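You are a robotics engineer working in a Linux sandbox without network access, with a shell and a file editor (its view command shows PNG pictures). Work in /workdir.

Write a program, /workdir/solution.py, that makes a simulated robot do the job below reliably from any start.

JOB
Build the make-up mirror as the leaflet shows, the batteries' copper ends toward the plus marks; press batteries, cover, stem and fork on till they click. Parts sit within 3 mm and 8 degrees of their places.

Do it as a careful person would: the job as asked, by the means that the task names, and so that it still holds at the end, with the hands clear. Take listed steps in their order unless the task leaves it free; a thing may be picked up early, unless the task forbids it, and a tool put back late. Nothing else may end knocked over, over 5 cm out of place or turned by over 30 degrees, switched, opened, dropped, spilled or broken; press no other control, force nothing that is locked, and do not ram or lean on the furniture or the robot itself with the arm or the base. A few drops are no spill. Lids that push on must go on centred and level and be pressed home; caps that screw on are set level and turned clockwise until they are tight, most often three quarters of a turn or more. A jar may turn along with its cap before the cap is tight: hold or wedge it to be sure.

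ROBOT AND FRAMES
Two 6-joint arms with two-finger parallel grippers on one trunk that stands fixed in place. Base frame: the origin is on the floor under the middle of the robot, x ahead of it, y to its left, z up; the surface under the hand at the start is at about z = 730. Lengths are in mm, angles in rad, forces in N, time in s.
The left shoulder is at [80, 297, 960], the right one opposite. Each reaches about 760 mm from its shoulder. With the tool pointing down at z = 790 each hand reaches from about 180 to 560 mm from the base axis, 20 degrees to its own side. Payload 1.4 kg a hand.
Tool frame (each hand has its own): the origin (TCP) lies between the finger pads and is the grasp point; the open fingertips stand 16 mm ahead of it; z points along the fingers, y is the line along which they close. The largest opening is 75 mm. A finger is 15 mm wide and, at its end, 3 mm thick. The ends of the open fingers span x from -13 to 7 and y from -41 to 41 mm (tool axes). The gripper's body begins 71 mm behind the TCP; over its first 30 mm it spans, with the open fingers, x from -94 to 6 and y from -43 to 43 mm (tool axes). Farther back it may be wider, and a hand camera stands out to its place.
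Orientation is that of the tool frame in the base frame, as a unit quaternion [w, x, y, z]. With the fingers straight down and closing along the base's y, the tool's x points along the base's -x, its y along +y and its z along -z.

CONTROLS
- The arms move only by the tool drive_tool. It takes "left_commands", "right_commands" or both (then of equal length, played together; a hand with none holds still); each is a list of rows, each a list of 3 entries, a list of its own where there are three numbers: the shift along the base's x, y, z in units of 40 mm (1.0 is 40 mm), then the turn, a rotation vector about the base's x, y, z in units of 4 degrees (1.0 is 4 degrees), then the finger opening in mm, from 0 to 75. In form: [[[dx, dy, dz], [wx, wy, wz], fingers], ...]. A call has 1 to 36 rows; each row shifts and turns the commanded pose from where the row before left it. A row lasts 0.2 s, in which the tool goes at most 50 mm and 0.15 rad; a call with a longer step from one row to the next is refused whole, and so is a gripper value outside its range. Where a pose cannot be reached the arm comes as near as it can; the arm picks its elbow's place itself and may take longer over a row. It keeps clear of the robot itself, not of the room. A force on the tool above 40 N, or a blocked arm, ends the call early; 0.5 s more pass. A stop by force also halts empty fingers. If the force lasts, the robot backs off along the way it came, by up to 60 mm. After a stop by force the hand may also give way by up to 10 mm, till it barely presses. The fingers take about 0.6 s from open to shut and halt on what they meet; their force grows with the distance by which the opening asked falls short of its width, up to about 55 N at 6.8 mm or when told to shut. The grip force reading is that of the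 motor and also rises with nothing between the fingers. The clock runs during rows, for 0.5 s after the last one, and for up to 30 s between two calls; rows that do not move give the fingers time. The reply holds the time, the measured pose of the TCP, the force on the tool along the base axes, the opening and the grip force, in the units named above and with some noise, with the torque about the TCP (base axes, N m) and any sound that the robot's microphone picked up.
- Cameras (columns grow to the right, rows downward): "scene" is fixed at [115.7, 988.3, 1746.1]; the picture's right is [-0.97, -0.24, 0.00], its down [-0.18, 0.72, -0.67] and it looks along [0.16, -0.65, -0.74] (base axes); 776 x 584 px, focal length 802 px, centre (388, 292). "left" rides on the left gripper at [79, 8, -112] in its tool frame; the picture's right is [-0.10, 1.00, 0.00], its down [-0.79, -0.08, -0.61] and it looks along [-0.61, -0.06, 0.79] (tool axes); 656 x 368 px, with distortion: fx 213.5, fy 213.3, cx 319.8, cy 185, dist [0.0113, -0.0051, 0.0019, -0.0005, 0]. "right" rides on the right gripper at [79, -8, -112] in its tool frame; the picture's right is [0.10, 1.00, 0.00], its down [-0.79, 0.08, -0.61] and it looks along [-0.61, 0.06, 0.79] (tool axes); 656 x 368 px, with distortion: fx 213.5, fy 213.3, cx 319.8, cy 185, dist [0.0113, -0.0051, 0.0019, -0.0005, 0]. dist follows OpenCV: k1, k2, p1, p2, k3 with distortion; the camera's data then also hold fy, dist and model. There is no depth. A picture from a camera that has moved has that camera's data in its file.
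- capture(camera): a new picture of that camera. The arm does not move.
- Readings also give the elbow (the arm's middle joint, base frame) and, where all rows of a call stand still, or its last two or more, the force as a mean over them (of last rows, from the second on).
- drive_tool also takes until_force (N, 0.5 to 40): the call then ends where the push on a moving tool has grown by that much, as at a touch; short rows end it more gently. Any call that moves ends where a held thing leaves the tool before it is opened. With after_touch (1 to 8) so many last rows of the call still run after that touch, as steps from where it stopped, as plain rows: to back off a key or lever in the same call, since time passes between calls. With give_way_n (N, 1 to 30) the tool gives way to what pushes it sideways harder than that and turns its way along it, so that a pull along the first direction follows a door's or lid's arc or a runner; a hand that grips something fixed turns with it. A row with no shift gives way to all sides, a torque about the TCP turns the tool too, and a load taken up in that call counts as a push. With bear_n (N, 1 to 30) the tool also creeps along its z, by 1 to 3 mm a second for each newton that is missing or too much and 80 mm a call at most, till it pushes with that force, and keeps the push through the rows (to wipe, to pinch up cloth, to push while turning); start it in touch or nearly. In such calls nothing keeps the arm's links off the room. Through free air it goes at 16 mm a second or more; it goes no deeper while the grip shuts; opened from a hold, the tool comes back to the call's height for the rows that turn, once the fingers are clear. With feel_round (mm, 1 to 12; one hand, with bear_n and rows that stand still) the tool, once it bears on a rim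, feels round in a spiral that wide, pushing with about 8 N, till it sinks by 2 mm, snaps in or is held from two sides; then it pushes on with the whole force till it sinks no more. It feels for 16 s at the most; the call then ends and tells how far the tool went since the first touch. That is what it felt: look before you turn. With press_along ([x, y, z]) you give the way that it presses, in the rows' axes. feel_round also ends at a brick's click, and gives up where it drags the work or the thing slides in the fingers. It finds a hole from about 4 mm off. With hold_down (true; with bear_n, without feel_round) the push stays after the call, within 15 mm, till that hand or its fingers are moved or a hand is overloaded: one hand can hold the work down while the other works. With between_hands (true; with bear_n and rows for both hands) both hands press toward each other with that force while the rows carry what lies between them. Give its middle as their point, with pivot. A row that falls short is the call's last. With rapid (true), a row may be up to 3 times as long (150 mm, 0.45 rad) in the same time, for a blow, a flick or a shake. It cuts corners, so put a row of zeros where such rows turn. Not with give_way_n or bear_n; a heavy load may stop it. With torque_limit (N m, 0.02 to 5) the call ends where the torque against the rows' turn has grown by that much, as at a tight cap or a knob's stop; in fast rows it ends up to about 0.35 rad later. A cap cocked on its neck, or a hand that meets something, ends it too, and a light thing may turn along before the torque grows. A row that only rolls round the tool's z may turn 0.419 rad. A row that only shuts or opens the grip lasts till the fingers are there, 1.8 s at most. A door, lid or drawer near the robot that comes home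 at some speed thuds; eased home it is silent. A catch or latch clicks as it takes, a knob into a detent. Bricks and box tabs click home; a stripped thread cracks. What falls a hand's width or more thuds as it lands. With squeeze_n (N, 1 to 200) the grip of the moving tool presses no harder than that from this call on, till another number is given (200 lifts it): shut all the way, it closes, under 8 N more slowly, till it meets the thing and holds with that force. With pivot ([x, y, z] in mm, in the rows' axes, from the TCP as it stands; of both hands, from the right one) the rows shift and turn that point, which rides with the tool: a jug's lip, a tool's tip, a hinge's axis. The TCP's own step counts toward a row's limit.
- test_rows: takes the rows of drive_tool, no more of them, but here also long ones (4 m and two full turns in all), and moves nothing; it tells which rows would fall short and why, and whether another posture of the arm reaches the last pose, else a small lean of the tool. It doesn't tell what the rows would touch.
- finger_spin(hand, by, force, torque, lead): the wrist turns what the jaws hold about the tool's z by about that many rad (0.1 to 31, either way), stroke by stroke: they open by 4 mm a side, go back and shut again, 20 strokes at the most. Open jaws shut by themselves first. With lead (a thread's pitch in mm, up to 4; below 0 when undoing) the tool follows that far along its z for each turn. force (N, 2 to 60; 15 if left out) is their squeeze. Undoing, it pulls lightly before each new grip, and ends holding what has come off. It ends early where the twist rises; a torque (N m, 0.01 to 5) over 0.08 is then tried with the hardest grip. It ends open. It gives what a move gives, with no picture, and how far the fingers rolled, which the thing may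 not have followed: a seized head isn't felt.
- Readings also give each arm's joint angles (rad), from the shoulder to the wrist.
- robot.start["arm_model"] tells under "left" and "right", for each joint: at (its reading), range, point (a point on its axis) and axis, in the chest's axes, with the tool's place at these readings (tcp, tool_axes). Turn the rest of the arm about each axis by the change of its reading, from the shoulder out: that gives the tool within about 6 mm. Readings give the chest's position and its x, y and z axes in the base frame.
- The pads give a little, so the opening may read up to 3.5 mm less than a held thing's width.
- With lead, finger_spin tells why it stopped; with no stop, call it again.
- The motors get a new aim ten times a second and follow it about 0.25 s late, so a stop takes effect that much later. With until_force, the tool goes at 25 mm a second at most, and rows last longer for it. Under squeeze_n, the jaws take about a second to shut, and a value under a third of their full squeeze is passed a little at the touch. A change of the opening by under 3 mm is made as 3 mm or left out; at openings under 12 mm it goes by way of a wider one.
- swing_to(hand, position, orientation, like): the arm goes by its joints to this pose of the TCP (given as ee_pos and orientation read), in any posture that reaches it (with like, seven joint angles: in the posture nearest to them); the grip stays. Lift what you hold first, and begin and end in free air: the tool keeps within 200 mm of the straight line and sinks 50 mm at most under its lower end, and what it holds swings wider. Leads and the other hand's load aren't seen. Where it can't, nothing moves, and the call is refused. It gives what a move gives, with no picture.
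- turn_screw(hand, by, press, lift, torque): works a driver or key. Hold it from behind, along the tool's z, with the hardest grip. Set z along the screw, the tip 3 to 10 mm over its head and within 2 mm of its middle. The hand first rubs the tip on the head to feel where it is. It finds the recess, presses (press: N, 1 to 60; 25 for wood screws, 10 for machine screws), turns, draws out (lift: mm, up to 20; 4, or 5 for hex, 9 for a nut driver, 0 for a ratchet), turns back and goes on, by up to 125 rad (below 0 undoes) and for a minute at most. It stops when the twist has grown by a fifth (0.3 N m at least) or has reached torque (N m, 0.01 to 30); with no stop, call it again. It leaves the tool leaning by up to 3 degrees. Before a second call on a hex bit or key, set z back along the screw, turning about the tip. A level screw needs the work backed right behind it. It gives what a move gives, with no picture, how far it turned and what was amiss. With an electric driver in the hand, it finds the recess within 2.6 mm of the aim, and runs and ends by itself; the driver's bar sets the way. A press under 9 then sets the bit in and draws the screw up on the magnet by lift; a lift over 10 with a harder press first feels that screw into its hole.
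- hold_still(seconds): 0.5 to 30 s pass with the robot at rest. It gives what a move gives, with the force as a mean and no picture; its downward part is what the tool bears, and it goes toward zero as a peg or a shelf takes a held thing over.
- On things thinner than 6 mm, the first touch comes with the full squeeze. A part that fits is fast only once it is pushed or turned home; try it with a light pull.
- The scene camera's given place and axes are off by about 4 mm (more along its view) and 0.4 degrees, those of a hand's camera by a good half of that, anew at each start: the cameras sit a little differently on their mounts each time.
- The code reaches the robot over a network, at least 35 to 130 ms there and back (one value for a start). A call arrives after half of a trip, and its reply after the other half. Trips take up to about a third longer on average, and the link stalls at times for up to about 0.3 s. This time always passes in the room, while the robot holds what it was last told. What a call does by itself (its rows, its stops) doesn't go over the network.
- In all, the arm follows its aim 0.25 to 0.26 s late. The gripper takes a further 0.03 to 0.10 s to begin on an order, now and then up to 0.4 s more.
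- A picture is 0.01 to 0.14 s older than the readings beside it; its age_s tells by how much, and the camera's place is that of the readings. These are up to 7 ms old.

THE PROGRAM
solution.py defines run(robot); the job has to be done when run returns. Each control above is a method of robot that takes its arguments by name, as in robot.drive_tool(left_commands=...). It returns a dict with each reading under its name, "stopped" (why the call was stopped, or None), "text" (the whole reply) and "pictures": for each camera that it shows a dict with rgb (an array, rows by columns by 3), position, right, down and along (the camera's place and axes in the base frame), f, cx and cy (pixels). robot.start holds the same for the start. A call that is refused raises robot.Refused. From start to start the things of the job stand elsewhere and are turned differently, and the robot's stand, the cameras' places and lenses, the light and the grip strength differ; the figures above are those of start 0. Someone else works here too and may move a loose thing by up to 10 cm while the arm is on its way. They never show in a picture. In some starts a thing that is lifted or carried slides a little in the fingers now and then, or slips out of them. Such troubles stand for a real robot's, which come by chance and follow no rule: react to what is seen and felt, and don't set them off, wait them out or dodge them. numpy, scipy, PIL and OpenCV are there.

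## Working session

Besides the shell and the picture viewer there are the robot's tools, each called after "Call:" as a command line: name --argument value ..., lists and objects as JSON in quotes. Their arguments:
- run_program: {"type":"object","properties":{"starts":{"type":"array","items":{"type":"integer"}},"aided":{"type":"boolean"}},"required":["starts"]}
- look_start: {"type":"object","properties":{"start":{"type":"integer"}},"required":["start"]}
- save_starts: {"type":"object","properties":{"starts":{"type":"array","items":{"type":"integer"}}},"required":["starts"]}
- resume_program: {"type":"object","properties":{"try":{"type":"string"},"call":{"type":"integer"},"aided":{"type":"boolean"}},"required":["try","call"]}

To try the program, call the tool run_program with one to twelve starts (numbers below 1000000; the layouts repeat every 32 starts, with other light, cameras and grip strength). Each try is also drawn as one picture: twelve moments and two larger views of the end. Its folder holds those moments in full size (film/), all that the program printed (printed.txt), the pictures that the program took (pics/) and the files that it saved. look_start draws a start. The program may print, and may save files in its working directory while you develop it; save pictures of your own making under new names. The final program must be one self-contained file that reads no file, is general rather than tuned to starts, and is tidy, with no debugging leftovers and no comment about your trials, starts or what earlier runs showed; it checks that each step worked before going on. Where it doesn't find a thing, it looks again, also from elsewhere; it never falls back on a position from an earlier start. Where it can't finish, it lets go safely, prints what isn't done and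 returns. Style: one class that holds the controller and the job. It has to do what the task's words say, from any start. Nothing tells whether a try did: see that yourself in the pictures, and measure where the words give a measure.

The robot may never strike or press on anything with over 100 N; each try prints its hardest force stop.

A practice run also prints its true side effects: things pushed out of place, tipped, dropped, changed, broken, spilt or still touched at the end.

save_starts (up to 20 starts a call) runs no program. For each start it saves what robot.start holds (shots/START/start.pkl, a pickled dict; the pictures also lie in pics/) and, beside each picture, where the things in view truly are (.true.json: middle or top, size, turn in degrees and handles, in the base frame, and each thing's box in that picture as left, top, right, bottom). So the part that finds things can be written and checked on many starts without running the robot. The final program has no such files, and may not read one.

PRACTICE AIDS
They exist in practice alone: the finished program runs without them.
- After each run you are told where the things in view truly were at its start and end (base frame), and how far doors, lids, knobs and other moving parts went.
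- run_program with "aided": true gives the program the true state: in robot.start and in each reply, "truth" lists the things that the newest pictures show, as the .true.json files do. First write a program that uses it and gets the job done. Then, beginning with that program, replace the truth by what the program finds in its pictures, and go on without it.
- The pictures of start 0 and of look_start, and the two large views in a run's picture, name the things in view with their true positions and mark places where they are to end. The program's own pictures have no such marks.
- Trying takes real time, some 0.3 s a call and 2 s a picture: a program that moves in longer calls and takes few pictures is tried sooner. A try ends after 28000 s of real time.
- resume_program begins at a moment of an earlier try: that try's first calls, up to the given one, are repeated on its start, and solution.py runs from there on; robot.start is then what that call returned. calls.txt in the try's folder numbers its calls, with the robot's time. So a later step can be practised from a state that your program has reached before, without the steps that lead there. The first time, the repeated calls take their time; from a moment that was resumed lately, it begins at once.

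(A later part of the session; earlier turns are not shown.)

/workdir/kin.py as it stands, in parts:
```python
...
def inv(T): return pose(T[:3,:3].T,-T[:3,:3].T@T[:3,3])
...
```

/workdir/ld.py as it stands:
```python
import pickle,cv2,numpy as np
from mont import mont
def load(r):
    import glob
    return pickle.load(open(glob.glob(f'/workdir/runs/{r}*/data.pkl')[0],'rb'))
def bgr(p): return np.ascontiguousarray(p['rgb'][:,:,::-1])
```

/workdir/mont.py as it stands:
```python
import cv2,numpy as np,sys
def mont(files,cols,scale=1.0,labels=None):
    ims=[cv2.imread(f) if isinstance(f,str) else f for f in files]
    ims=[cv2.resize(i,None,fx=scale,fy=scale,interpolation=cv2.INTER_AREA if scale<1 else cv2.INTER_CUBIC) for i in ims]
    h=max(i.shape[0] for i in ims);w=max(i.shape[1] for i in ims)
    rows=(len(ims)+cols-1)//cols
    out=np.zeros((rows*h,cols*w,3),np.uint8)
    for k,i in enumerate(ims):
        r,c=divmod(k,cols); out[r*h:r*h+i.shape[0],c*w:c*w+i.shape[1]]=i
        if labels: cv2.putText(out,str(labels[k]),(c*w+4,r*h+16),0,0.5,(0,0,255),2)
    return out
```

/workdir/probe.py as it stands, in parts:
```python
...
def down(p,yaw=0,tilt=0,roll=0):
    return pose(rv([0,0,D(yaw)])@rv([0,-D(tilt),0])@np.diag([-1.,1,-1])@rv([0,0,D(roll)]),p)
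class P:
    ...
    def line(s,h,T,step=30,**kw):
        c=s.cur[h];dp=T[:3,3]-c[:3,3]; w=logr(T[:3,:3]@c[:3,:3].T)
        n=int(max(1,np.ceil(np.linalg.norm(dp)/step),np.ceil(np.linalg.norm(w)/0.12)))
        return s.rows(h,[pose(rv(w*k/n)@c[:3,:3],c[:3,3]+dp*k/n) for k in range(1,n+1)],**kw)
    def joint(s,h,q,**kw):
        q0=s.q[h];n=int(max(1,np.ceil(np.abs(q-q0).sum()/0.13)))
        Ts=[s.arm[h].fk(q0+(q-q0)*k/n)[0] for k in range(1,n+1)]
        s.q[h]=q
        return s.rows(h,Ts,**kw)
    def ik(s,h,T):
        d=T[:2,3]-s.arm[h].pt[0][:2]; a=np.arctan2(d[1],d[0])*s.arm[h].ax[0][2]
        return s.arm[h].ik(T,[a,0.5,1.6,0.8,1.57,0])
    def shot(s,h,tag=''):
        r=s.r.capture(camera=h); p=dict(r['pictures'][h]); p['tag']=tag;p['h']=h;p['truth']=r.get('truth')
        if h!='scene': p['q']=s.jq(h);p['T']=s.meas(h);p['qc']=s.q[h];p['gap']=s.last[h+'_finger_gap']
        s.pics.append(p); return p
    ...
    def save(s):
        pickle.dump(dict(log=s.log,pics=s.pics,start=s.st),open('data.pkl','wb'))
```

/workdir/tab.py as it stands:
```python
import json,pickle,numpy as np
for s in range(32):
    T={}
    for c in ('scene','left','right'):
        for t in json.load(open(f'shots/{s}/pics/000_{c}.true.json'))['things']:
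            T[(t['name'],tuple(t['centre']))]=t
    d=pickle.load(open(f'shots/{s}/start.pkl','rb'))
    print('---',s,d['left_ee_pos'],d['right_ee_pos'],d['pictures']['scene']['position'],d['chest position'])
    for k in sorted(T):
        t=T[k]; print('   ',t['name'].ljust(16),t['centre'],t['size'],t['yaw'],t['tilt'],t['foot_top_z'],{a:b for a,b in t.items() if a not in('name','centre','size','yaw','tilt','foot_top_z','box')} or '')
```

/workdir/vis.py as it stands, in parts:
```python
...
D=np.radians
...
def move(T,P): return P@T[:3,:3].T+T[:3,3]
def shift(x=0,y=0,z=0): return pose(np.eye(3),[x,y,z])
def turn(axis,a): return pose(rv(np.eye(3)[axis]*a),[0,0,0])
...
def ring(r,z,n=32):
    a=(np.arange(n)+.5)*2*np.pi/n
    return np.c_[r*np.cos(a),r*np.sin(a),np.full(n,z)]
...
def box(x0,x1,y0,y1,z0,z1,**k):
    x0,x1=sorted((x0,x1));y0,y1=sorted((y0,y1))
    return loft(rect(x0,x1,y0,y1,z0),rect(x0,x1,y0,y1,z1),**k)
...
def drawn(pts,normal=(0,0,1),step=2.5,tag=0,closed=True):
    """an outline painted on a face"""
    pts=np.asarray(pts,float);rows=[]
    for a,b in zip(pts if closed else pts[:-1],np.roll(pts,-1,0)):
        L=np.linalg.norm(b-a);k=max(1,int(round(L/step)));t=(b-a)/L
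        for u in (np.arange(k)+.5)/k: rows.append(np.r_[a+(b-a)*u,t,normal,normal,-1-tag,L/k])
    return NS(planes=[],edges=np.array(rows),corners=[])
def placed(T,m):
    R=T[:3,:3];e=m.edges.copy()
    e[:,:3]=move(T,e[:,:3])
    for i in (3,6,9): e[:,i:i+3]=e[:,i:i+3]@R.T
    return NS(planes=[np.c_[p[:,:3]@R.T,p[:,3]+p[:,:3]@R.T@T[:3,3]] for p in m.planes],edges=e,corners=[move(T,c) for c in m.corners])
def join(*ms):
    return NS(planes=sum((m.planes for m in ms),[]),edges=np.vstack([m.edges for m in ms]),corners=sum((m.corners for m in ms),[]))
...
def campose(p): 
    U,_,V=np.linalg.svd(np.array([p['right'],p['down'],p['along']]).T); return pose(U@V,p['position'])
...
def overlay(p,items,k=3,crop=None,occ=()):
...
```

```bash
cd /workdir; python3 tab.py | tail -n +149 | cut -c1-110; ls runs; ls start0/pics; cat shots/0/pics/000_scene.true.json | head -60
```

```text
    battery          [321.0, 135.0, 747.0] [50.0, 14.0, 14.0] -65.0 9 [739.0, 755.0] 
    battery          [449.0, 253.0, 747.0] [50.0, 14.0, 14.0] 157.0 9 [739.0, 755.0] 
    battery cover    [588.0, 98.0, 752.0] [67.0, 55.0, 24.0] 22.0 0 [740.0, 764.0] 
    blue work board  [451.0, 67.0, 766.0] [660.0, 300.0, 72.0] -92.0 0 [730.0, 802.0] 
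    earring dish     [316.0, -205.0, 752.0] [57.0, 57.0, 24.0] -123.0 0 [740.0, 764.0] 
    mirror base      [471.0, 66.0, 758.0] [210.0, 110.0, 37.0] -92.0 0 [740.0, 777.0] 
    mirror fork      [587.0, 260.0, 750.0] [144.0, 26.0, 100.0] 134.0 96 [727.0, 772.0] 
    mirror stem      [478.0, -113.0, 754.0] [30.0, 30.0, 99.0] -7.0 92 [735.0, 773.0] 
    round mirror     [530.0, -161.0, 799.0] [142.0, 14.0, 112.0] -92.0 0 [743.0, 855.0] 
--- 16 [311.5, 119.1, 985.2] [241.5, -484.8, 1008.8] [-174.7  887.3 2046.8] [-0.1, -0.1, 959.9]
    battery          [363.0, 128.0, 747.0] [50.0, 14.0, 14.0] -97.0 9 [739.0, 755.0] 
    battery          [366.0, -9.0, 747.0] [50.0, 14.0, 14.0] -66.0 9 [739.0, 755.0] 
    battery cover    [636.0, -91.0, 751.0] [67.0, 55.0, 24.0] -174.0 15 [730.0, 772.0] 
    blue work board  [482.0, -115.0, 766.0] [660.0, 300.0, 72.0] -92.0 0 [730.0, 802.0] 
    earring dish     [440.0, -376.0, 752.0] [57.0, 57.0, 24.0] 67.0 0 [740.0, 764.0] 
    mirror base      [502.0, -116.0, 758.0] [210.0, 110.0, 37.0] -92.0 0 [740.0, 777.0] 
    mirror fork      [563.0, 168.0, 751.0] [144.0, 26.0, 100.0] 159.0 93 [734.0, 768.0] 
    mirror stem      [357.0, -334.0, 754.0] [30.0, 30.0, 99.0] 167.0 92 [735.0, 773.0] 
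    round mirror     [557.0, -344.0, 799.0] [142.0, 14.0, 112.0] -92.0 0 [743.0, 855.0] 
--- 17 [279.9, 440.3, 958.2] [244.3, -483.7, 1022.0] [ 163.1  497.5 1685.1] [0.2, -0.2, 959.9]
    battery          [380.0, 90.0, 747.0] [50.0, 14.0, 14.0] -98.0 9 [739.0, 755.0] 
    battery          [525.0, 199.0, 747.0] [50.0, 14.0, 14.0] -89.0 9 [739.0, 755.0] 
    battery cover    [599.0, -8.0, 742.0] [67.0, 55.0, 24.0] -58.0 0 [730.0, 754.0] 
    earring dish     [360.0, -337.0, 752.0] [57.0, 57.0, 24.0] -33.0 0 [740.0, 764.0] 
    mirror fork      [513.0, 80.0, 749.0] [144.0, 26.0, 100.0] -61.0 90 [736.0, 762.0] 
    mirror stem      [548.0, -129.0, 749.0] [30.0, 30.0, 99.0] 17.0 100 [722.0, 775.0] 
    round mirror     [489.0, -293.0, 799.0] [142.0, 14.0, 112.0] -88.0 0 [743.0, 855.0] 
--- 18 [339.3, 205.9, 984.1] [319.5, -86.9, 960.5] [ 345.9   72.3 1767.7] [-0.1, -0.2, 960.0]
    battery          [385.0, 65.0, 747.0] [50.0, 14.0, 14.0] -163.0 9 [739.0, 755.0] 
    battery          [614.0, 209.0, 747.0] [50.0, 14.0, 14.0] -127.0 9 [739.0, 755.0] 
    battery cover    [473.0, 130.0, 752.0] [67.0, 55.0, 24.0] -160.0 0 [740.0, 764.0] 
    blue work board  [493.0, -36.0, 766.0] [660.0, 300.0, 72.0] -86.0 0 [730.0, 802.0] 
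    earring dish     [463.0, -310.0, 752.0] [57.0, 57.0, 24.0] -105.0 0 [740.0, 764.0] 
    mirror base      [513.0, -34.0, 758.0] [210.0, 110.0, 37.0] -86.0 0 [740.0, 777.0] 
    mirror fork      [507.0, 258.0, 751.0] [144.0, 26.0, 100.0] 23.0 93 [736.0, 767.0] 
    mirror stem      [356.0, -202.0, 750.0] [30.0, 30.0, 99.0] -140.0 84 [730.0, 770.0] 
    round mirror     [594.0, -254.0, 799.0] [142.0, 14.0, 112.0] -86.0 0 [743.0, 855.0] 
--- 19 [349.2, 186.1, 960.6] [277.8, -439.7, 958.0] [ -931.7 -2051.3  2246. ] [0.0, 0.1, 960.1]
    battery          [286.0, 185.0, 737.0] [50.0, 14.0, 14.0] -44.0 153 [727.0, 746.0] 
    battery          [443.0, 307.0, 747.0] [50.0, 14.0, 14.0] -63.0 9 [739.0, 755.0] 
    battery cover    [646.0, 83.0, 748.0] [67.0, 55.0, 24.0] 93.0 12 [730.0, 767.0] 
    blue work board  [470.0, -2.0, 766.0] [660.0, 300.0, 72.0] -96.0 0 [730.0, 802.0] 
    earring dish     [586.0, -283.0, 752.0] [57.0, 57.0, 24.0] 13.0 0 [740.0, 764.0] 
    mirror base      [490.0, -4.0, 758.0] [210.0, 110.0, 37.0] -96.0 0 [740.0, 777.0] 
    mirror fork      [560.0, 258.0, 751.0] [144.0, 26.0, 100.0] -59.0 93 [736.0, 767.0] 
    mirror stem      [488.0, -153.0, 754.0] [30.0, 30.0, 99.0] -67.0 92 [735.0, 774.0] 
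    round mirror     [533.0, -234.0, 799.0] [142.0, 14.0, 112.0] -96.0 0 [743.0, 855.0] 
--- 20 [344.3, 193.3, 960.3] [277.3, -442.3, 987.9] [ -84.7  667.3 1799.3] [0.0, -0.1, 959.9]
    battery          [371.0, 247.0, 742.0] [50.0, 14.0, 14.0] 32.0 167 [730.0, 755.0] 
    battery          [704.0, 161.0, 744.0] [50.0, 14.0, 14.0] -166.0 20 [729.0, 759.0] 
    battery cover    [389.0, 69.0, 750.0] [67.0, 55.0, 24.0] 164.0 11 [730.0, 769.0] 
    blue work board  [556.0, -9.0, 766.0] [660.0, 300.0, 72.0] -86.0 0 [730.0, 802.0] 
    earring dish     [418.0, -321.0, 749.0] [57.0, 57.0, 24.0] 60.0 20 [724.0, 774.0] 
    mirror base      [576.0, -8.0, 758.0] [210.0, 110.0, 37.0] -86.0 0 [740.0, 777.0] 
    mirror fork      [534.0, 236.0, 751.0] [144.0, 26.0, 100.0] -51.0 93 [736.0, 767.0] 
    mirror stem      [687.0, -48.0, 754.0] [30.0, 30.0, 99.0] 32.0 92 [735.0, 773.0] 
    round mirror     [656.0, -228.0, 799.0] [142.0, 14.0, 112.0] -86.0 0 [743.0, 855.0] 
--- 21 [322.9, 83.8, 962.0] [293.6, -263.0, 960.0] [   61.3 -1192.9  1517. ] [0.1, 0.0, 960.2]
    battery          [547.0, 15.0, 747.0] [50.0, 14.0, 14.0] -94.0 9 [739.0, 755.0] 
    battery          [631.0, 41.0, 747.0] [50.0, 14.0, 14.0] -10.0 9 [739.0, 755.0] 
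    battery cover    [349.0, -42.0, 752.0] [67.0, 55.0, 24.0] -170.0 0 [740.0, 764.0] 
    blue work board  [478.0, -133.0, 766.0] [660.0, 300.0, 72.0] -95.0 0 [730.0, 802.0] 
    earring dish     [403.0, -436.0, 752.0] [57.0, 57.0, 24.0] -98.0 0 [740.0, 764.0] 
    mirror base      [498.0, -135.0, 758.0] [210.0, 110.0, 37.0] -95.0 0 [740.0, 777.0] 
    mirror fork      [326.0, 101.0, 745.0] [144.0, 26.0, 100.0] 44.0 88 [724.0, 765.0] 
    mirror stem      [440.0, -265.0, 754.0] [30.0, 30.0, 99.0] -73.0 92 [735.0, 773.0] 
    round mirror     [544.0, -365.0, 799.0] [142.0, 14.0, 112.0] -95.0 0 [743.0, 855.0] 
--- 22 [315.0, 237.7, 984.2] [266.2, -40.0, 961.3] [ 137.3  713.4 1514.5] [0.1, 0.1, 960.1]
    battery          [309.0, 206.0, 747.0] [50.0, 14.0, 14.0] 34.0 9 [739.0, 755.0] 
    battery          [330.0, 357.0, 747.0] [50.0, 14.0, 14.0] 150.0 9 [739.0, 755.0] 
    battery cover    [241.0, 81.0, 751.0] [67.0, 55.0, 24.0] 43.0 13 [730.0, 772.0] 
    blue work board  [394.0, 68.0, 766.0] [660.0, 300.0, 72.0] -91.0 0 [730.0, 802.0] 
    earring dish     [263.0, -206.0, 752.0] [57.0, 57.0, 24.0] 175.0 0 [740.0, 764.0] 
    mirror base      [414.0, 68.0, 758.0] [210.0, 110.0, 37.0] -91.0 0 [740.0, 777.0] 
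    mirror fork      [518.0, 256.0, 751.0] [144.0, 26.0, 100.0] -125.0 93 [736.0, 767.0] 
    mirror stem      [276.0, 3.0, 754.0] [30.0, 30.0, 99.0] 58.0 92 [735.0, 773.0] 
    round mirror     [477.0, -158.0, 799.0] [142.0, 14.0, 112.0] -91.0 0 [743.0, 855.0] 
--- 23 [259.7, 465.6, 1009.1] [297.5, -149.6, 984.0] [-106.1 -533.9 1927.7] [-0.0, -0.1, 960.0]
    battery          [370.0, 105.0, 747.0] [50.0, 14.0, 14.0] -67.0 9 [739.0, 755.0] 
    battery          [532.0, 234.0, 744.0] [50.0, 14.0, 14.0] -162.0 109 [728.0, 760.0] 
    battery cover    [264.0, 20.0, 752.0] [67.0, 55.0, 24.0] 6.0 0 [740.0, 764.0] 
    blue work board  [379.0, -47.0, 766.0] [660.0, 300.0, 72.0] -89.0 0 [730.0, 802.0] 
    earring dish     [387.0, -309.0, 752.0] [57.0, 57.0, 24.0] -135.0 0 [740.0, 764.0] 
    mirror base      [399.0, -47.0, 758.0] [210.0, 110.0, 37.0] -89.0 0 [740.0, 777.0] 
    mirror fork      [408.0, 261.0, 749.0] [144.0, 26.0, 100.0] 74.0 96 [726.0, 773.0] 
    mirror stem      [382.0, -233.0, 754.0] [30.0, 30.0, 99.0] 99.0 92 [735.0, 773.0] 
    round mirror     [469.0, -270.0, 799.0] [142.0, 14.0, 112.0] -89.0 0 [743.0, 855.0] 
--- 24 [270.3, 456.2, 959.1] [305.5, -128.8, 960.3] [ 380.8  640.5 1638.1] [-0.0, -0.0, 960.0]
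    battery          [462.0, 44.0, 747.0] [50.0, 14.0, 14.0] 39.0 9 [739.0, 755.0] 
    battery          [526.0, 102.0, 747.0] [50.0, 14.0, 14.0] -132.0 9 [739.0, 755.0] 
    battery cover    [441.0, 216.0, 752.0] [67.0, 55.0, 24.0] 32.0 0 [740.0, 764.0] 
    blue work board  [501.0, -97.0, 766.0] [660.0, 300.0, 72.0] -92.0 0 [730.0, 802.0] 
    earring dish     [422.0, -402.0, 752.0] [57.0, 57.0, 24.0] 10.0 0 [740.0, 764.0] 
    mirror base      [521.0, -98.0, 758.0] [210.0, 110.0, 37.0] -92.0 0 [740.0, 777.0] 
    mirror fork      [674.0, 132.0, 744.0] [144.0, 26.0, 100.0] -65.0 90 [726.0, 763.0] 
    mirror stem      [331.0, -160.0, 749.0] [30.0, 30.0, 99.0] -168.0 100 [722.0, 775.0] 
    round mirror     [579.0, -325.0, 799.0] [142.0, 14.0, 112.0] -92.0 0 [743.0, 855.0] 
--- 25 [222.4, 502.9, 995.9] [290.1, -414.0, 956.1] [ 185.8  551.9 1682.5] [-0.1, -0.2, 959.8]
    battery          [343.0, 323.0, 747.0] [50.0, 14.0, 14.0] -39.0 9 [739.0, 755.0] 
    battery          [644.0, 281.0, 737.0] [50.0, 14.0, 14.0] -140.0 9 [729.0, 745.0] 
    battery cover    [302.0, 121.0, 750.0] [67.0, 55.0, 24.0] -160.0 11 [730.0, 769.0] 
    earring dish     [319.0, -212.0, 748.0] [57.0, 57.0, 24.0] 141.0 17 [725.0, 771.0] 
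    mirror fork      [612.0, 191.0, 749.0] [144.0, 26.0, 100.0] -178.0 96 [726.0, 772.0] 
    mirror stem      [645.0, -119.0, 749.0] [30.0, 30.0, 99.0] -1.0 100 [725.0, 773.0] 
    round mirror     [564.0, -169.0, 799.0] [142.0, 14.0, 112.0] -87.0 0 [743.0, 855.0] 
--- 26 [280.3, 278.1, 960.0] [300.9, -394.0, 956.9] [ 411.3 -557.9 1616.9] [0.2, 0.2, 959.9]
    battery          [373.0, 380.0, 747.0] [50.0, 14.0, 14.0] -30.0 9 [739.0, 755.0] 
    battery          [675.0, 315.0, 744.0] [50.0, 14.0, 14.0] 164.0 17 [730.0, 758.0] 
    battery cover    [399.0, 118.0, 752.0] [67.0, 55.0, 24.0] -88.0 0 [740.0, 764.0] 
    blue work board  [524.0, 107.0, 766.0] [660.0, 300.0, 72.0] -88.0 0 [730.0, 802.0] 
    earring dish     [676.0, -139.0, 752.0] [57.0, 57.0, 24.0] -86.0 0 [740.0, 764.0] 
    mirror base      [544.0, 107.0, 758.0] [210.0, 110.0, 37.0] -88.0 0 [740.0, 777.0] 
    mirror fork      [584.0, 359.0, 751.0] [144.0, 26.0, 100.0] 96.0 93 [736.0, 767.0] 
    mirror stem      [390.0, -104.0, 750.0] [30.0, 30.0, 99.0] 117.0 98 [725.0, 775.0] 
    round mirror     [617.0, -115.0, 799.0] [142.0, 14.0, 112.0] -88.0 0 [743.0, 855.0] 
--- 27 [314.6, 240.8, 960.2] [320.1, -87.2, 960.9] [ 222.3 1207.6 1184.2] [-0.2, -0.1, 960.1]
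    battery          [235.0, 94.0, 747.0] [50.0, 14.0, 14.0] 136.0 9 [739.0, 755.0] 
    battery          [249.0, 41.0, 747.0] [50.0, 14.0, 14.0] 19.0 9 [739.0, 755.0] 
    battery cover    [214.0, 193.0, 749.0] [67.0, 55.0, 24.0] -96.0 15 [730.0, 769.0] 
    blue work board  [366.0, 1.0, 766.0] [660.0, 300.0, 72.0] -92.0 0 [730.0, 802.0] 
    earring dish     [194.0, -254.0, 749.0] [57.0, 57.0, 24.0] 62.0 18 [725.0, 772.0] 
    make-up mirror leaflet [704.0, -80.0, 863.0] [420.0, 193.0, 265.0] -108.0 0 [730.0, 995.0] 
    mirror base      [386.0, 0.0, 758.0] [210.0, 110.0, 37.0] -92.0 0 [740.0, 777.0] 
    mirror fork      [544.0, 267.0, 747.0] [144.0, 26.0, 100.0] 87.0 100 [726.0, 769.0] 
    mirror stem      [393.0, -211.0, 754.0] [30.0, 30.0, 99.0] 171.0 92 [735.0, 774.0] 
    round mirror     [441.0, -227.0, 799.0] [142.0, 14.0, 112.0] -92.0 0 [743.0, 855.0] 
--- 28 [319.9, 233.4, 989.2] [282.4, -430.7, 984.1] [ 253.9 -339.7 1767.9] [-0.1, 0.2, 959.9]
    battery          [359.0, 252.0, 747.0] [50.0, 14.0, 14.0] -117.0 9 [739.0, 755.0] 
    battery          [578.0, 119.0, 747.0] [50.0, 14.0, 14.0] 84.0 9 [739.0, 755.0] 
    battery cover    [273.0, 72.0, 748.0] [67.0, 55.0, 24.0] 180.0 11 [730.0, 767.0] 
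    blue work board  [440.0, 45.0, 766.0] [660.0, 300.0, 72.0] -90.0 0 [730.0, 802.0] 
    earring dish     [332.0, -274.0, 752.0] [57.0, 57.0, 24.0] -122.0 0 [740.0, 764.0] 
    mirror base      [460.0, 45.0, 758.0] [210.0, 110.0, 37.0] -90.0 0 [740.0, 777.0] 
    mirror fork      [503.0, 363.0, 749.0] [144.0, 26.0, 100.0] -124.0 96 [726.0, 773.0] 
    mirror stem      [404.0, -149.0, 754.0] [30.0, 30.0, 99.0] -138.0 92 [735.0, 773.0] 
    round mirror     [527.0, -179.0, 799.0] [142.0, 14.0, 112.0] -90.0 0 [743.0, 855.0] 
--- 29 [333.9, 209.7, 960.4] [304.1, -130.8, 960.4] [  -31.1 -1047.1  1516.3] [-0.0, 0.1, 960.2]
    battery          [347.0, 125.0, 747.0] [50.0, 14.0, 14.0] -80.0 9 [739.0, 755.0] 
    battery          [577.0, -23.0, 737.0] [50.0, 14.0, 14.0] -133.0 153 [727.0, 746.0] 
    battery cover    [292.0, 286.0, 752.0] [67.0, 55.0, 24.0] -65.0 0 [740.0, 764.0] 
    blue work board  [377.0, -16.0, 766.0] [660.0, 300.0, 72.0] -83.0 0 [730.0, 802.0] 
    earring dish     [338.0, -347.0, 752.0] [57.0, 57.0, 24.0] -102.0 0 [740.0, 764.0] 
    mirror base      [397.0, -14.0, 758.0] [210.0, 110.0, 37.0] -83.0 0 [740.0, 777.0] 
    mirror fork      [459.0, 177.0, 751.0] [144.0, 26.0, 100.0] 124.0 94 [734.0, 768.0] 
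    mirror stem      [376.0, -188.0, 754.0] [30.0, 30.0, 99.0] 125.0 92 [735.0, 773.0] 
    round mirror     [488.0, -230.0, 799.0] [142.0, 14.0, 112.0] -83.0 0 [743.0, 855.0] 
--- 30 [306.8, 124.1, 983.3] [271.8, -448.4, 958.2] [-170.  -366.3 1618.8] [-0.2, 0.0, 959.9]
    battery          [251.0, 71.0, 747.0] [50.0, 14.0, 14.0] 135.0 9 [739.0, 755.0] 
    battery          [525.0, 348.0, 747.0] [50.0, 14.0, 14.0] -78.0 9 [739.0, 755.0] 
    battery cover    [563.0, 65.0, 748.0] [67.0, 55.0, 24.0] 27.0 9 [730.0, 766.0] 
    blue work board  [389.0, 49.0, 766.0] [660.0, 300.0, 72.0] -91.0 0 [730.0, 802.0] 
    earring dish     [302.0, -249.0, 752.0] [57.0, 57.0, 24.0] -97.0 0 [740.0, 764.0] 
    mirror base      [409.0, 48.0, 758.0] [210.0, 110.0, 37.0] -91.0 0 [740.0, 777.0] 
    mirror fork      [264.0, 180.0, 750.0] [144.0, 26.0, 100.0] -42.0 96 [727.0, 772.0] 
    mirror stem      [360.0, -182.0, 754.0] [30.0, 30.0, 99.0] 4.0 92 [735.0, 773.0] 
    round mirror     [469.0, -178.0, 799.0] [142.0, 14.0, 112.0] -91.0 0 [743.0, 855.0] 
--- 31 [316.6, 415.0, 960.2] [313.2, -356.8, 955.7] [ 408.5 -576.5 1570.4] [0.0, 0.1, 959.9]
    battery          [204.0, 367.0, 737.0] [50.0, 14.0, 14.0] 137.0 27 [727.0, 746.0] 
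    battery          [237.0, 292.0, 737.0] [50.0, 14.0, 14.0] -97.0 45 [727.0, 747.0] 
    battery cover    [267.0, 154.0, 751.0] [67.0, 55.0, 24.0] -145.0 13 [730.0, 772.0] 
    blue work board  [424.0, 122.0, 766.0] [660.0, 300.0, 72.0] -83.0 0 [730.0, 802.0] 
    earring dish     [345.0, -177.0, 752.0] [57.0, 57.0, 24.0] -114.0 0 [740.0, 764.0] 
    mirror base      [444.0, 124.0, 758.0] [210.0, 110.0, 37.0] -83.0 0 [740.0, 777.0] 
    mirror fork      [486.0, 383.0, 751.0] [144.0, 26.0, 100.0] 92.0 93 [736.0, 767.0] 
    mirror stem      [400.0, -50.0, 754.0] [30.0, 30.0, 99.0] 172.0 92 [738.0, 771.0] 
    round mirror     [534.0, -92.0, 799.0] [142.0, 14.0, 112.0] -83.0 0 [743.0, 855.0] 
002_start1
004_start0
005_start23
006_start23
006_start26
007_start23
008_start31
000_left.json
000_left.png
000_right.json
000_right.png
000_scene.json
000_scene.png
{"time_s": 0.0, "things": [{"name": "earring dish", "centre": [373.0, -172.0, 752.0], "size": [57.0, 57.0, 24.0], "yaw": 54.0, "tilt": 0, "foot_top_z": [740.0, 764.0], "box": [390, 163, 420, 190]}, {"name": "round mirror", "centre": [502.0, -108.0, 799.0], "size": [142.0, 14.0, 112.0], "yaw": -86.0, "tilt": 0, "foot_top_z": [743.0, 855.0], "box": [318, 170, 334, 197]}, {"name": "battery", "centre": [230.0, 201.0, 737.0], "size": [50.0, 14.0, 14.0], "yaw": -80.0, "tilt": 9, "foot_top_z": [729.0, 745.0], "box": [433, 332, 443, 361]}, {"name": "battery", "centre": [381.0, 280.0, 747.0], "size": [50.0, 14.0, 14.0], "yaw": 146.0, "tilt": 9, "foot_top_z": [739.0, 755.0], "box": [319, 349, 346, 375]}, {"name": "battery cover", "centre": [557.0, 287.0, 749.0], "size": [67.0, 55.0, 24.0], "yaw": 114.0, "tilt": 11, "foot_top_z": [730.0, 768.0], "box": [205, 319, 244, 368]}, {"name": "mirror stem", "centre": [275.0, -112.0, 750.0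], "size": [30.0, 30.0, 99.0], "yaw": 122.0, "tilt": 99, "foot_top_z": [725.0, 774.0], "box": [421, 189, 475, 222]}, {"name": "mirror fork", "centre": [483.0, 424.0, 749.0], "size": [144.0, 26.0, 100.0], "yaw": 74.0, "tilt": 96, "foot_top_z": [726.0, 773.0], "box": [178, 372, 283, 475]}, {"name": "mirror base", "centre": [422.0, 112.0, 758.0], "size": [210.0, 110.0, 37.0], "yaw": -86.0, "tilt": 0, "foot_top_z": [740.0, 777.0], "box": [293, 237, 368, 333]}, {"name": "blue work board", "centre": [402.0, 111.0, 766.0], "size": [660.0, 300.0, 72.0], "yaw": -86.0, "tilt": 0, "foot_top_z": [730.0, 802.0], "box": [201, 164, 460, 472]}]}
```

View /workdir/start0/pics/000_scene.png

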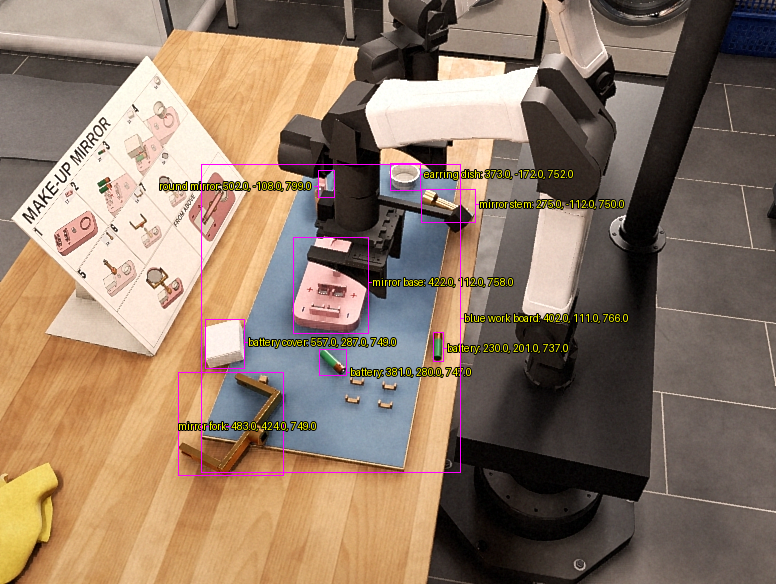

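```bash
cd /workdir; cat > t8.py <<'E'
import pickle,numpy as np
from vis import *
def cam(s): 
    p=pickle.load(open(f'shots/{s}/start.pkl','rb'))['pictures']['scene'];return p
def ray(s,u):
    p=cam(s);C=campose(p);d=C[:3,:3]@[(u[0]-p['cx'])/p['f'],(u[1]-p['cy'])/p['f'],1];return C[:3,3],d/np.linalg.norm(d)
def tri(obs):
    A=0;b=0
    for s,u in obs:
        o,d=ray(s,u);P=np.eye(3)-np.outer(d,d);A=A+P;b=b+P@o
    x=np.linalg.solve(A,b);return x.round(),[round(float(np.linalg.norm(np.cross(x-ray(s,u)[0],ray(s,u)[1])))) for s,u in obs]
print(tri([(0,(457,432)),(27,(489,404)),(14,(466,466))]))
print(tri([(0,(645,472)),(27,(727,409)),(14,(690,517))]))
print(tri([(0,(456,462)),(27,(486,458)),(14,(463,503))]))
def onz(s,u,z):
    o,d=ray(s,u);return o+d*(z-o[2])/d[2]
for z in (830,850,870,890): print(z,onz(31,(285,159),z).round(),onz(31,(140,155),z).round(),onz(0,(457,432),z).round(),onz(0,(645,472),z).round())
for s,c,yaw,pts in((0,(757,118),-90,[((13,222),995),((150,57),995),((152,354),730),((250,180),730)]),(27,(704,-80),-108,[((17,205),995),((193,174),995),((117,393),730),((265,315),730)])):
    T=shift(*c)@turn(2,D(yaw))
    for u,z in pts: print(s,move(inv(T),onz(s,u,z)).round())
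E
python3 t8.py; python3 - <<'E'
import sys;sys.path.insert(0,'/workdir')
import os;os.chdir('/workdir')
from mont import *
cv2.imwrite('v/a.png',mont([f'shots/{s}/pics/000_scene.png' for s in (27,14,31,11)],2,0.9))
E
```

```text
(array([163., 417., 842.]), [2, 1, 2])
(array([-80., 419., 844.]), [4, 3, 3])
(array([162., 424., 783.]), [4, 2, 4])
830 [147. 481. 830.] [-106.  473.  830.] [165. 411. 830.] [-79. 411. 830.]
850 [154. 453. 850.] [-92. 445. 850.] [164. 424. 850.] [-74. 424. 850.]
870 [161. 424. 870.] [-78. 417. 870.] [163. 436. 870.] [-70. 436. 870.]
890 [168. 396. 890.] [-64. 388. 890.] [162. 449. 890.] [-66. 449. 890.]
0 [-216.   49.  995.]
0 [207.  46. 995.]
0 [-206.  -88.  730.]
0 [233. -90. 730.]
27 [-210.   53.  995.]
27 [175.  21. 995.]
27 [-213.  -96.  730.]
27 [ 199. -104.  730.]
```

View /workdir/v/a.png

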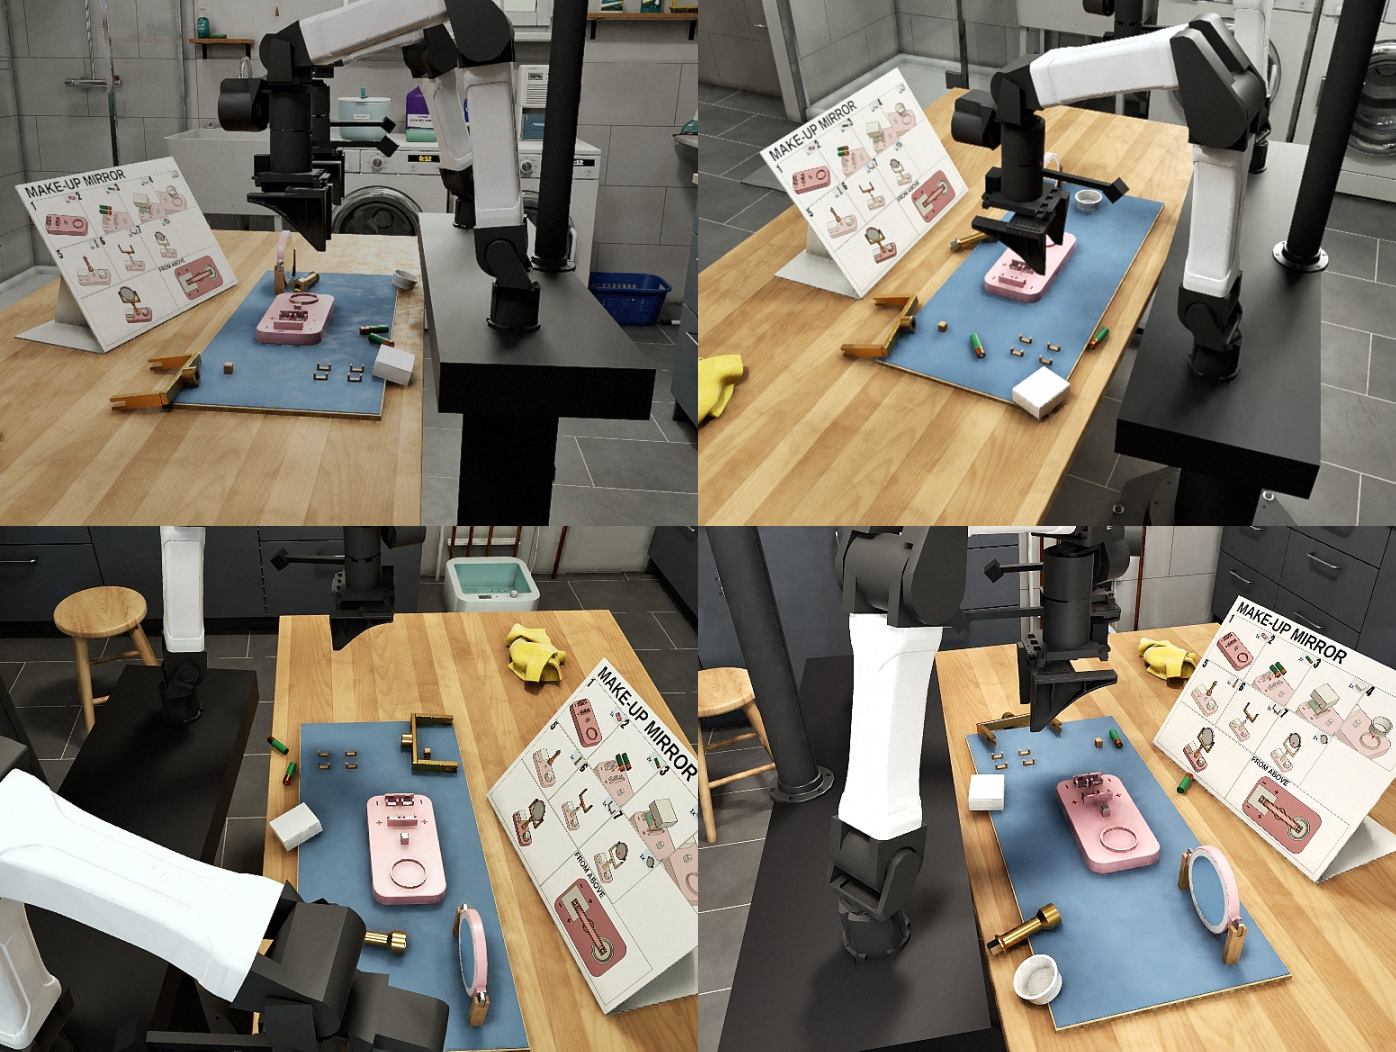

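```bash
cd /workdir; cat > t8.py <<'E'
import pickle,numpy as np
from vis import *
from mont import mont
ims=[]
for s in (31,11,2,9,18,26,5,28,30):
    p=pickle.load(open(f'shots/{s}/start.pkl','rb'))['pictures']['scene']
    m=join(box(-80,163,-420,420,783,843,step=8),placed(shift(60,300),drawn(ring(37,843))),placed(shift(60,-300),drawn(ring(37,843))))
    p=dict(p);p['rgb']=(255*(p['rgb']/255.)**0.55).astype(np.uint8)
    ims.append(overlay(p,[(m,inv(campose(p)),(0,0,255))],k=1))
cv2.imwrite('v/a.png',mont(ims,3,0.75))
E
python3 t8.py
```

```text
(no output)
```

View /workdir/v/a.png

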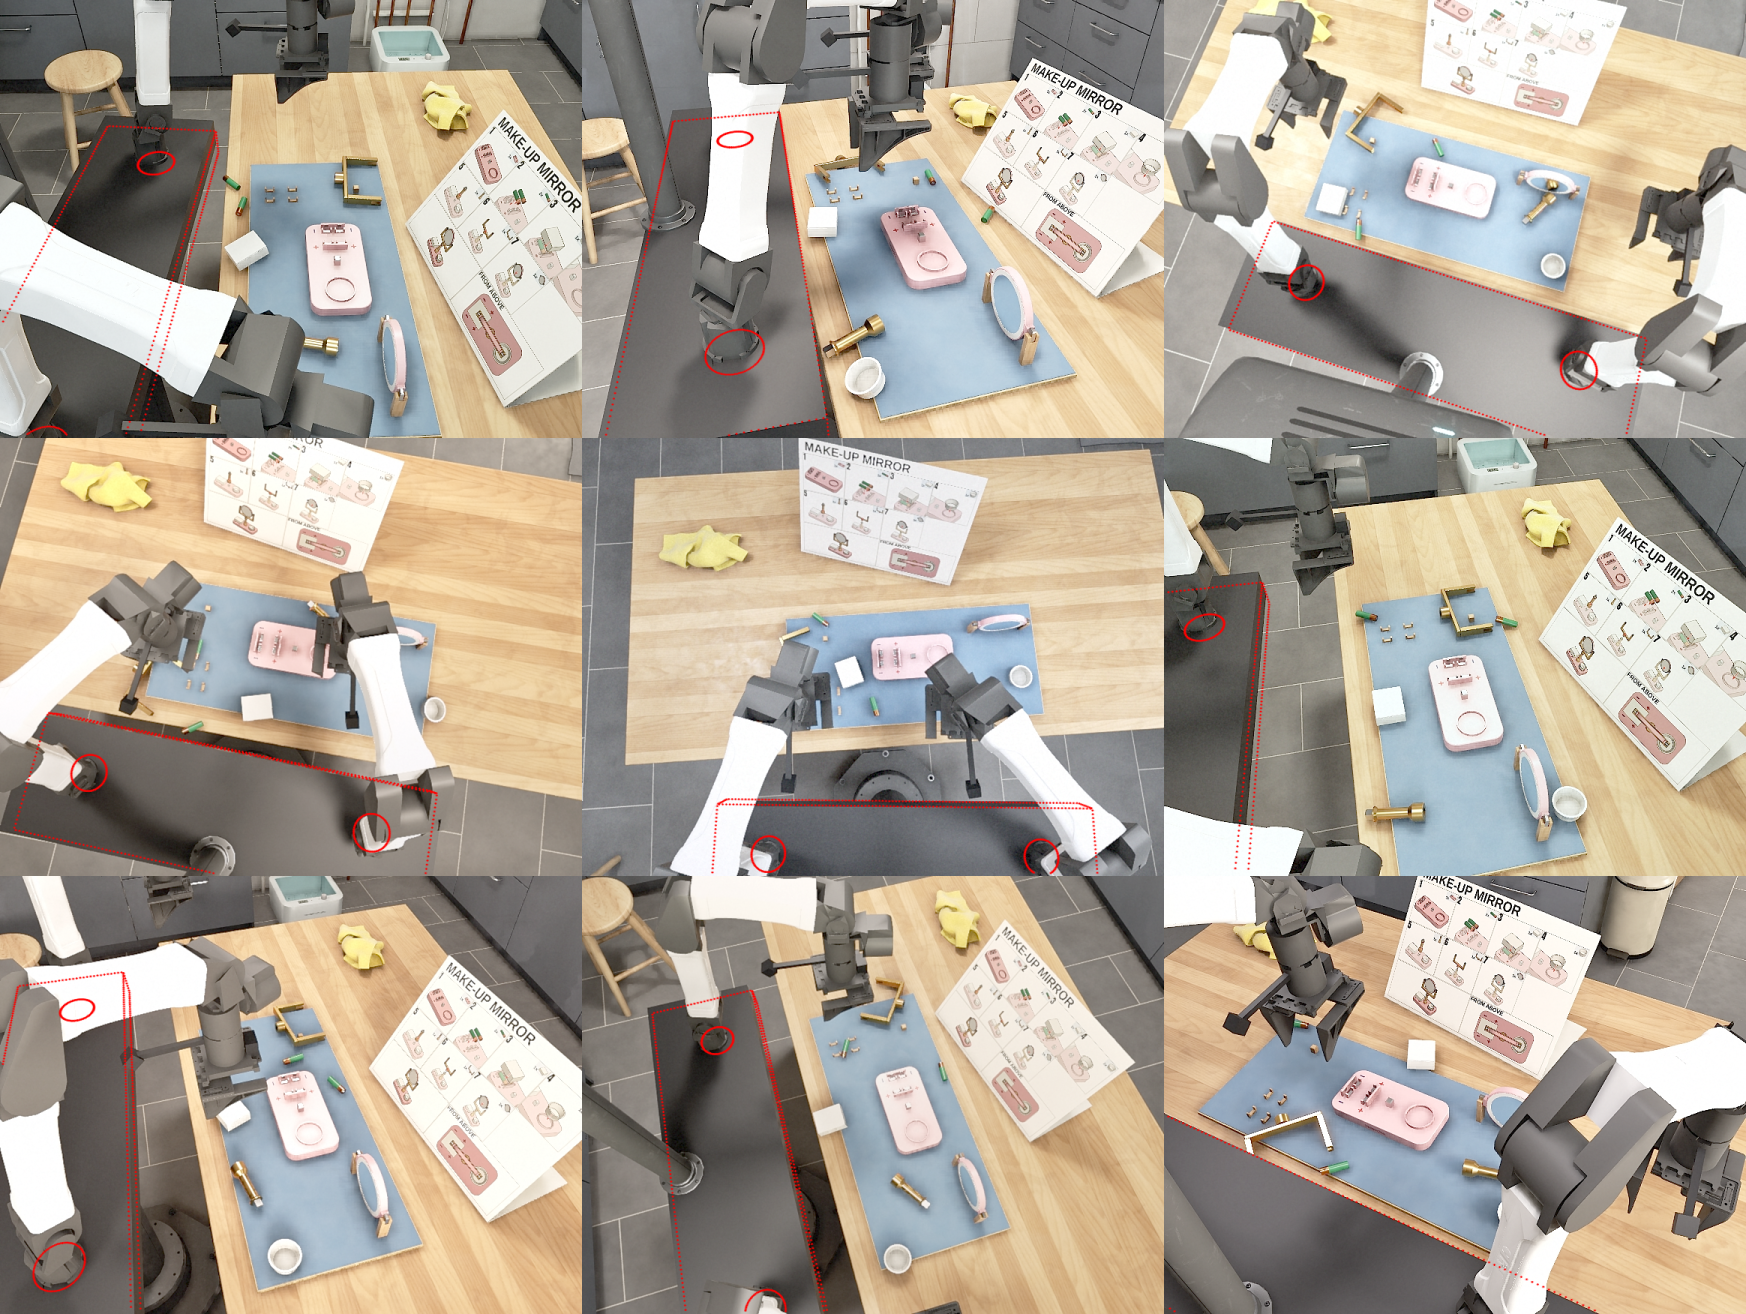

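```bash
cd /workdir
cat t6.py | head -50; python3 - <<'E'
from ld import *
import glob,pickle
for f in sorted(glob.glob('runs/*/data.pkl')):
    d=pickle.load(open(f,'rb'));print(f,len(d['pics']),[(p['h'][0],p['tag']) for p in d['pics']][:60],'truth' in d['start'])
E
ls -la v/*.pkl
```

```text
from models import *
d=pickle.load(open('v/d5.pkl','rb'));pics=d['pics'];B=Bof(d)
ims=[]
SP.update(z1=18,z2=25.5,r2=13,z3=77,z4=81,z5=84)
FP.update(zs=80,s=3.7,zt=97,z1=19,z2=27)
DP.update(ri=25.5,r0=23.5)
for name,build,P,fixed,T,ks,show in [('stem',stem,SP,['z7'],lying([382,-233,754],189,49.5,2)@turn(2,D(0)),[23,24,25],[24,25]),
  ('fork',fork,FP,['xo'],lying([408,261,749],-16,50,6),[3,4,5,6,7,8,11,12],[6,12,3,7]),
  ('dish',dish,DP,['rf','f','r1','ri'],shift(387,-309,740),[22,23,24,25,26,27,1,2],[25,26]),
  ('mirror',mirror,MP,['z0','R'],shift(469,-270,799)@turn(2,D(-89)),[19,20,21,22,23,25,26,27],[19,25,23,26])]:
    views=[]
    for k in ks:
        p=pics[k];m=build(P)
        ref={'left':5,'right':21}[p['h']];C=pics[ref]['C']@inv(campose(pics[ref]))@campose(p)
        rs=[fit(p,m,inv(c)@T,(14,10,8,6,4,3,2),prior=(5,.05),ret=True) for c in (C,p['C'],campose(p))]
        M,a,_=max(rs,key=lambda r:r[1]);print(k,round(a,2),end='; ')
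        views.append([p,M,()])
    par=bundle(build,P,[k for k in P if k not in fixed],views,(2,2,2,1.5,1.5,1.5))
    m=build(par)
    for k in show:
        M=views[ks.index(k)][1]
        c=project(pics[k],move(M,np.array([-62.,0,0] if k!=26 else [62.,0,0]))) if name=='mirror' else ()
        ims.append(overlay(pics[k],[(m,M,(0,0,255) if name!='fork' else (255,0,0))],3.2 if name!='fork' else 2.2,(480,480,*c)))
cv2.imwrite('v/a.png',mont(ims,4))
runs/005_start23/data.pkl 28 [('l', 'mirror base'), ('l', 'mirror base'), ('l', 'mirror base'), ('l', 'mirror fork'), ('l', 'mirror fork'), ('l', 'mirror fork'), ('l', 'mirror fork'), ('l', 'mirror fork'), ('l', 'mirror fork'), ('l', 'battery cover'), ('l', 'battery cover'), ('l', 'battery cover'), ('l', 'battery cover'), ('l', 'battery'), ('l', 'battery'), ('r', 'mirror base'), ('r', 'mirror base'), ('r', 'mirror base'), ('r', 'mirror base'), ('r', 'mirror base'), ('r', 'round mirror'), ('r', 'round mirror'), ('r', 'round mirror'), ('r', 'mirror stem'), ('r', 'mirror stem'), ('r', 'mirror stem'), ('r', 'earring dish'), ('r', 'earring dish')] True
runs/006_start23/data.pkl 24 [('l', 0), ('l', 0), ('l', 0), ('l', 0), ('l', 1), ('l', 1), ('l', 1), ('l', 1), ('l', 2), ('l', 2), ('l', 2), ('l', 2), ('l', 3), ('l', 3), ('l', 3), ('l', 3), ('l', 4), ('l', 4), ('l', 4), ('l', 4), ('l', 5), ('l', 5), ('l', 5), ('l', 5)] True
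runs/006_start26/data.pkl 24 [('l', 0), ('l', 0), ('l', 0), ('l', 0), ('l', 1), ('l', 1), ('l', 1), ('l', 1), ('l', 2), ('l', 2), ('l', 2), ('l', 2), ('l', 3), ('l', 3), ('l', 3), ('l', 3), ('l', 4), ('l', 4), ('l', 4), ('l', 4), ('l', 5), ('l', 5), ('l', 5), ('l', 5)] True
runs/007_start23/data.pkl 29 [('l', ''), ('r', ''), ('r', ''), ('s', ''), ('l', ''), ('r', ''), ('r', ''), ('s', ''), ('l', ''), ('r', ''), ('r', ''), ('s', ''), ('l', ''), ('r', ''), ('r', ''), ('s', ''), ('l', ''), ('r', ''), ('r', ''), ('s', ''), ('l', ''), ('r', ''), ('r', ''), ('s', ''), ('l', ''), ('l', ''), ('l', ''), ('l', ''), ('l', '')] False
runs/008_start31/data.pkl 16 [('s', ''), ('r', ''), ('s', ''), ('r', ''), ('s', ''), ('r', ''), ('s', ''), ('r', ''), ('s', ''), ('r', ''), ('s', ''), ('r', ''), ('s', ''), ('r', ''), ('s', ''), ('r', '')] True
-rw-r--r-- 1 agent agent      1418 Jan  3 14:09 v/Ms.pkl
-rw-r--r-- 1 agent agent 104333351 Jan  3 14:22 v/d5.pkl
-rw-r--r-- 1 agent agent  94299937 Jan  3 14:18 v/d7.pkl
```

```bash
cd /workdir; cat > solution.py <<'E'
import sys; sys.path.insert(0,'/workdir')
from probe import *
def run(robot):
    p=P(robot)
    def go(h,T,**k):
        q,e=p.ik(h,T); print('ik',e); p.joint(h,q,**k)
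    go('left',down([320,-20,880],-45),g=0)
    p.line('left',down([320,-20,768],-45),step=20)
    p.shot('left');p.shot('scene')
    for x in (335,345,355,365):
        r=p.line('left',down([x,-20,768],-45),step=5);print(r['text'][:400])
    p.shot('left');p.shot('scene')
    p.line('left',down([320,-20,880],-45),step=20)
    go('left',down([300,300,960],0))
    go('right',down([430,-270,930],0),g=0)
    p.line('right',down([430,-270,858],0),step=20)
    p.shot('right');p.shot('scene')
    for x in (450,460,470,480):
        r=p.line('right',down([x,-270,858],0),step=5);print(r['right_ee_pos'],r['right_contact_force'])
        s=p.shot('right');print([t for t in s['truth'] if 'round' in t['name']])
    p.line('right',down([430,-270,930],0),step=20)
    s=p.shot('right');p.shot('scene');print([t for t in s['truth'] if 'round' in t['name']])
    p.save()
E
```

```text
(no output)
```

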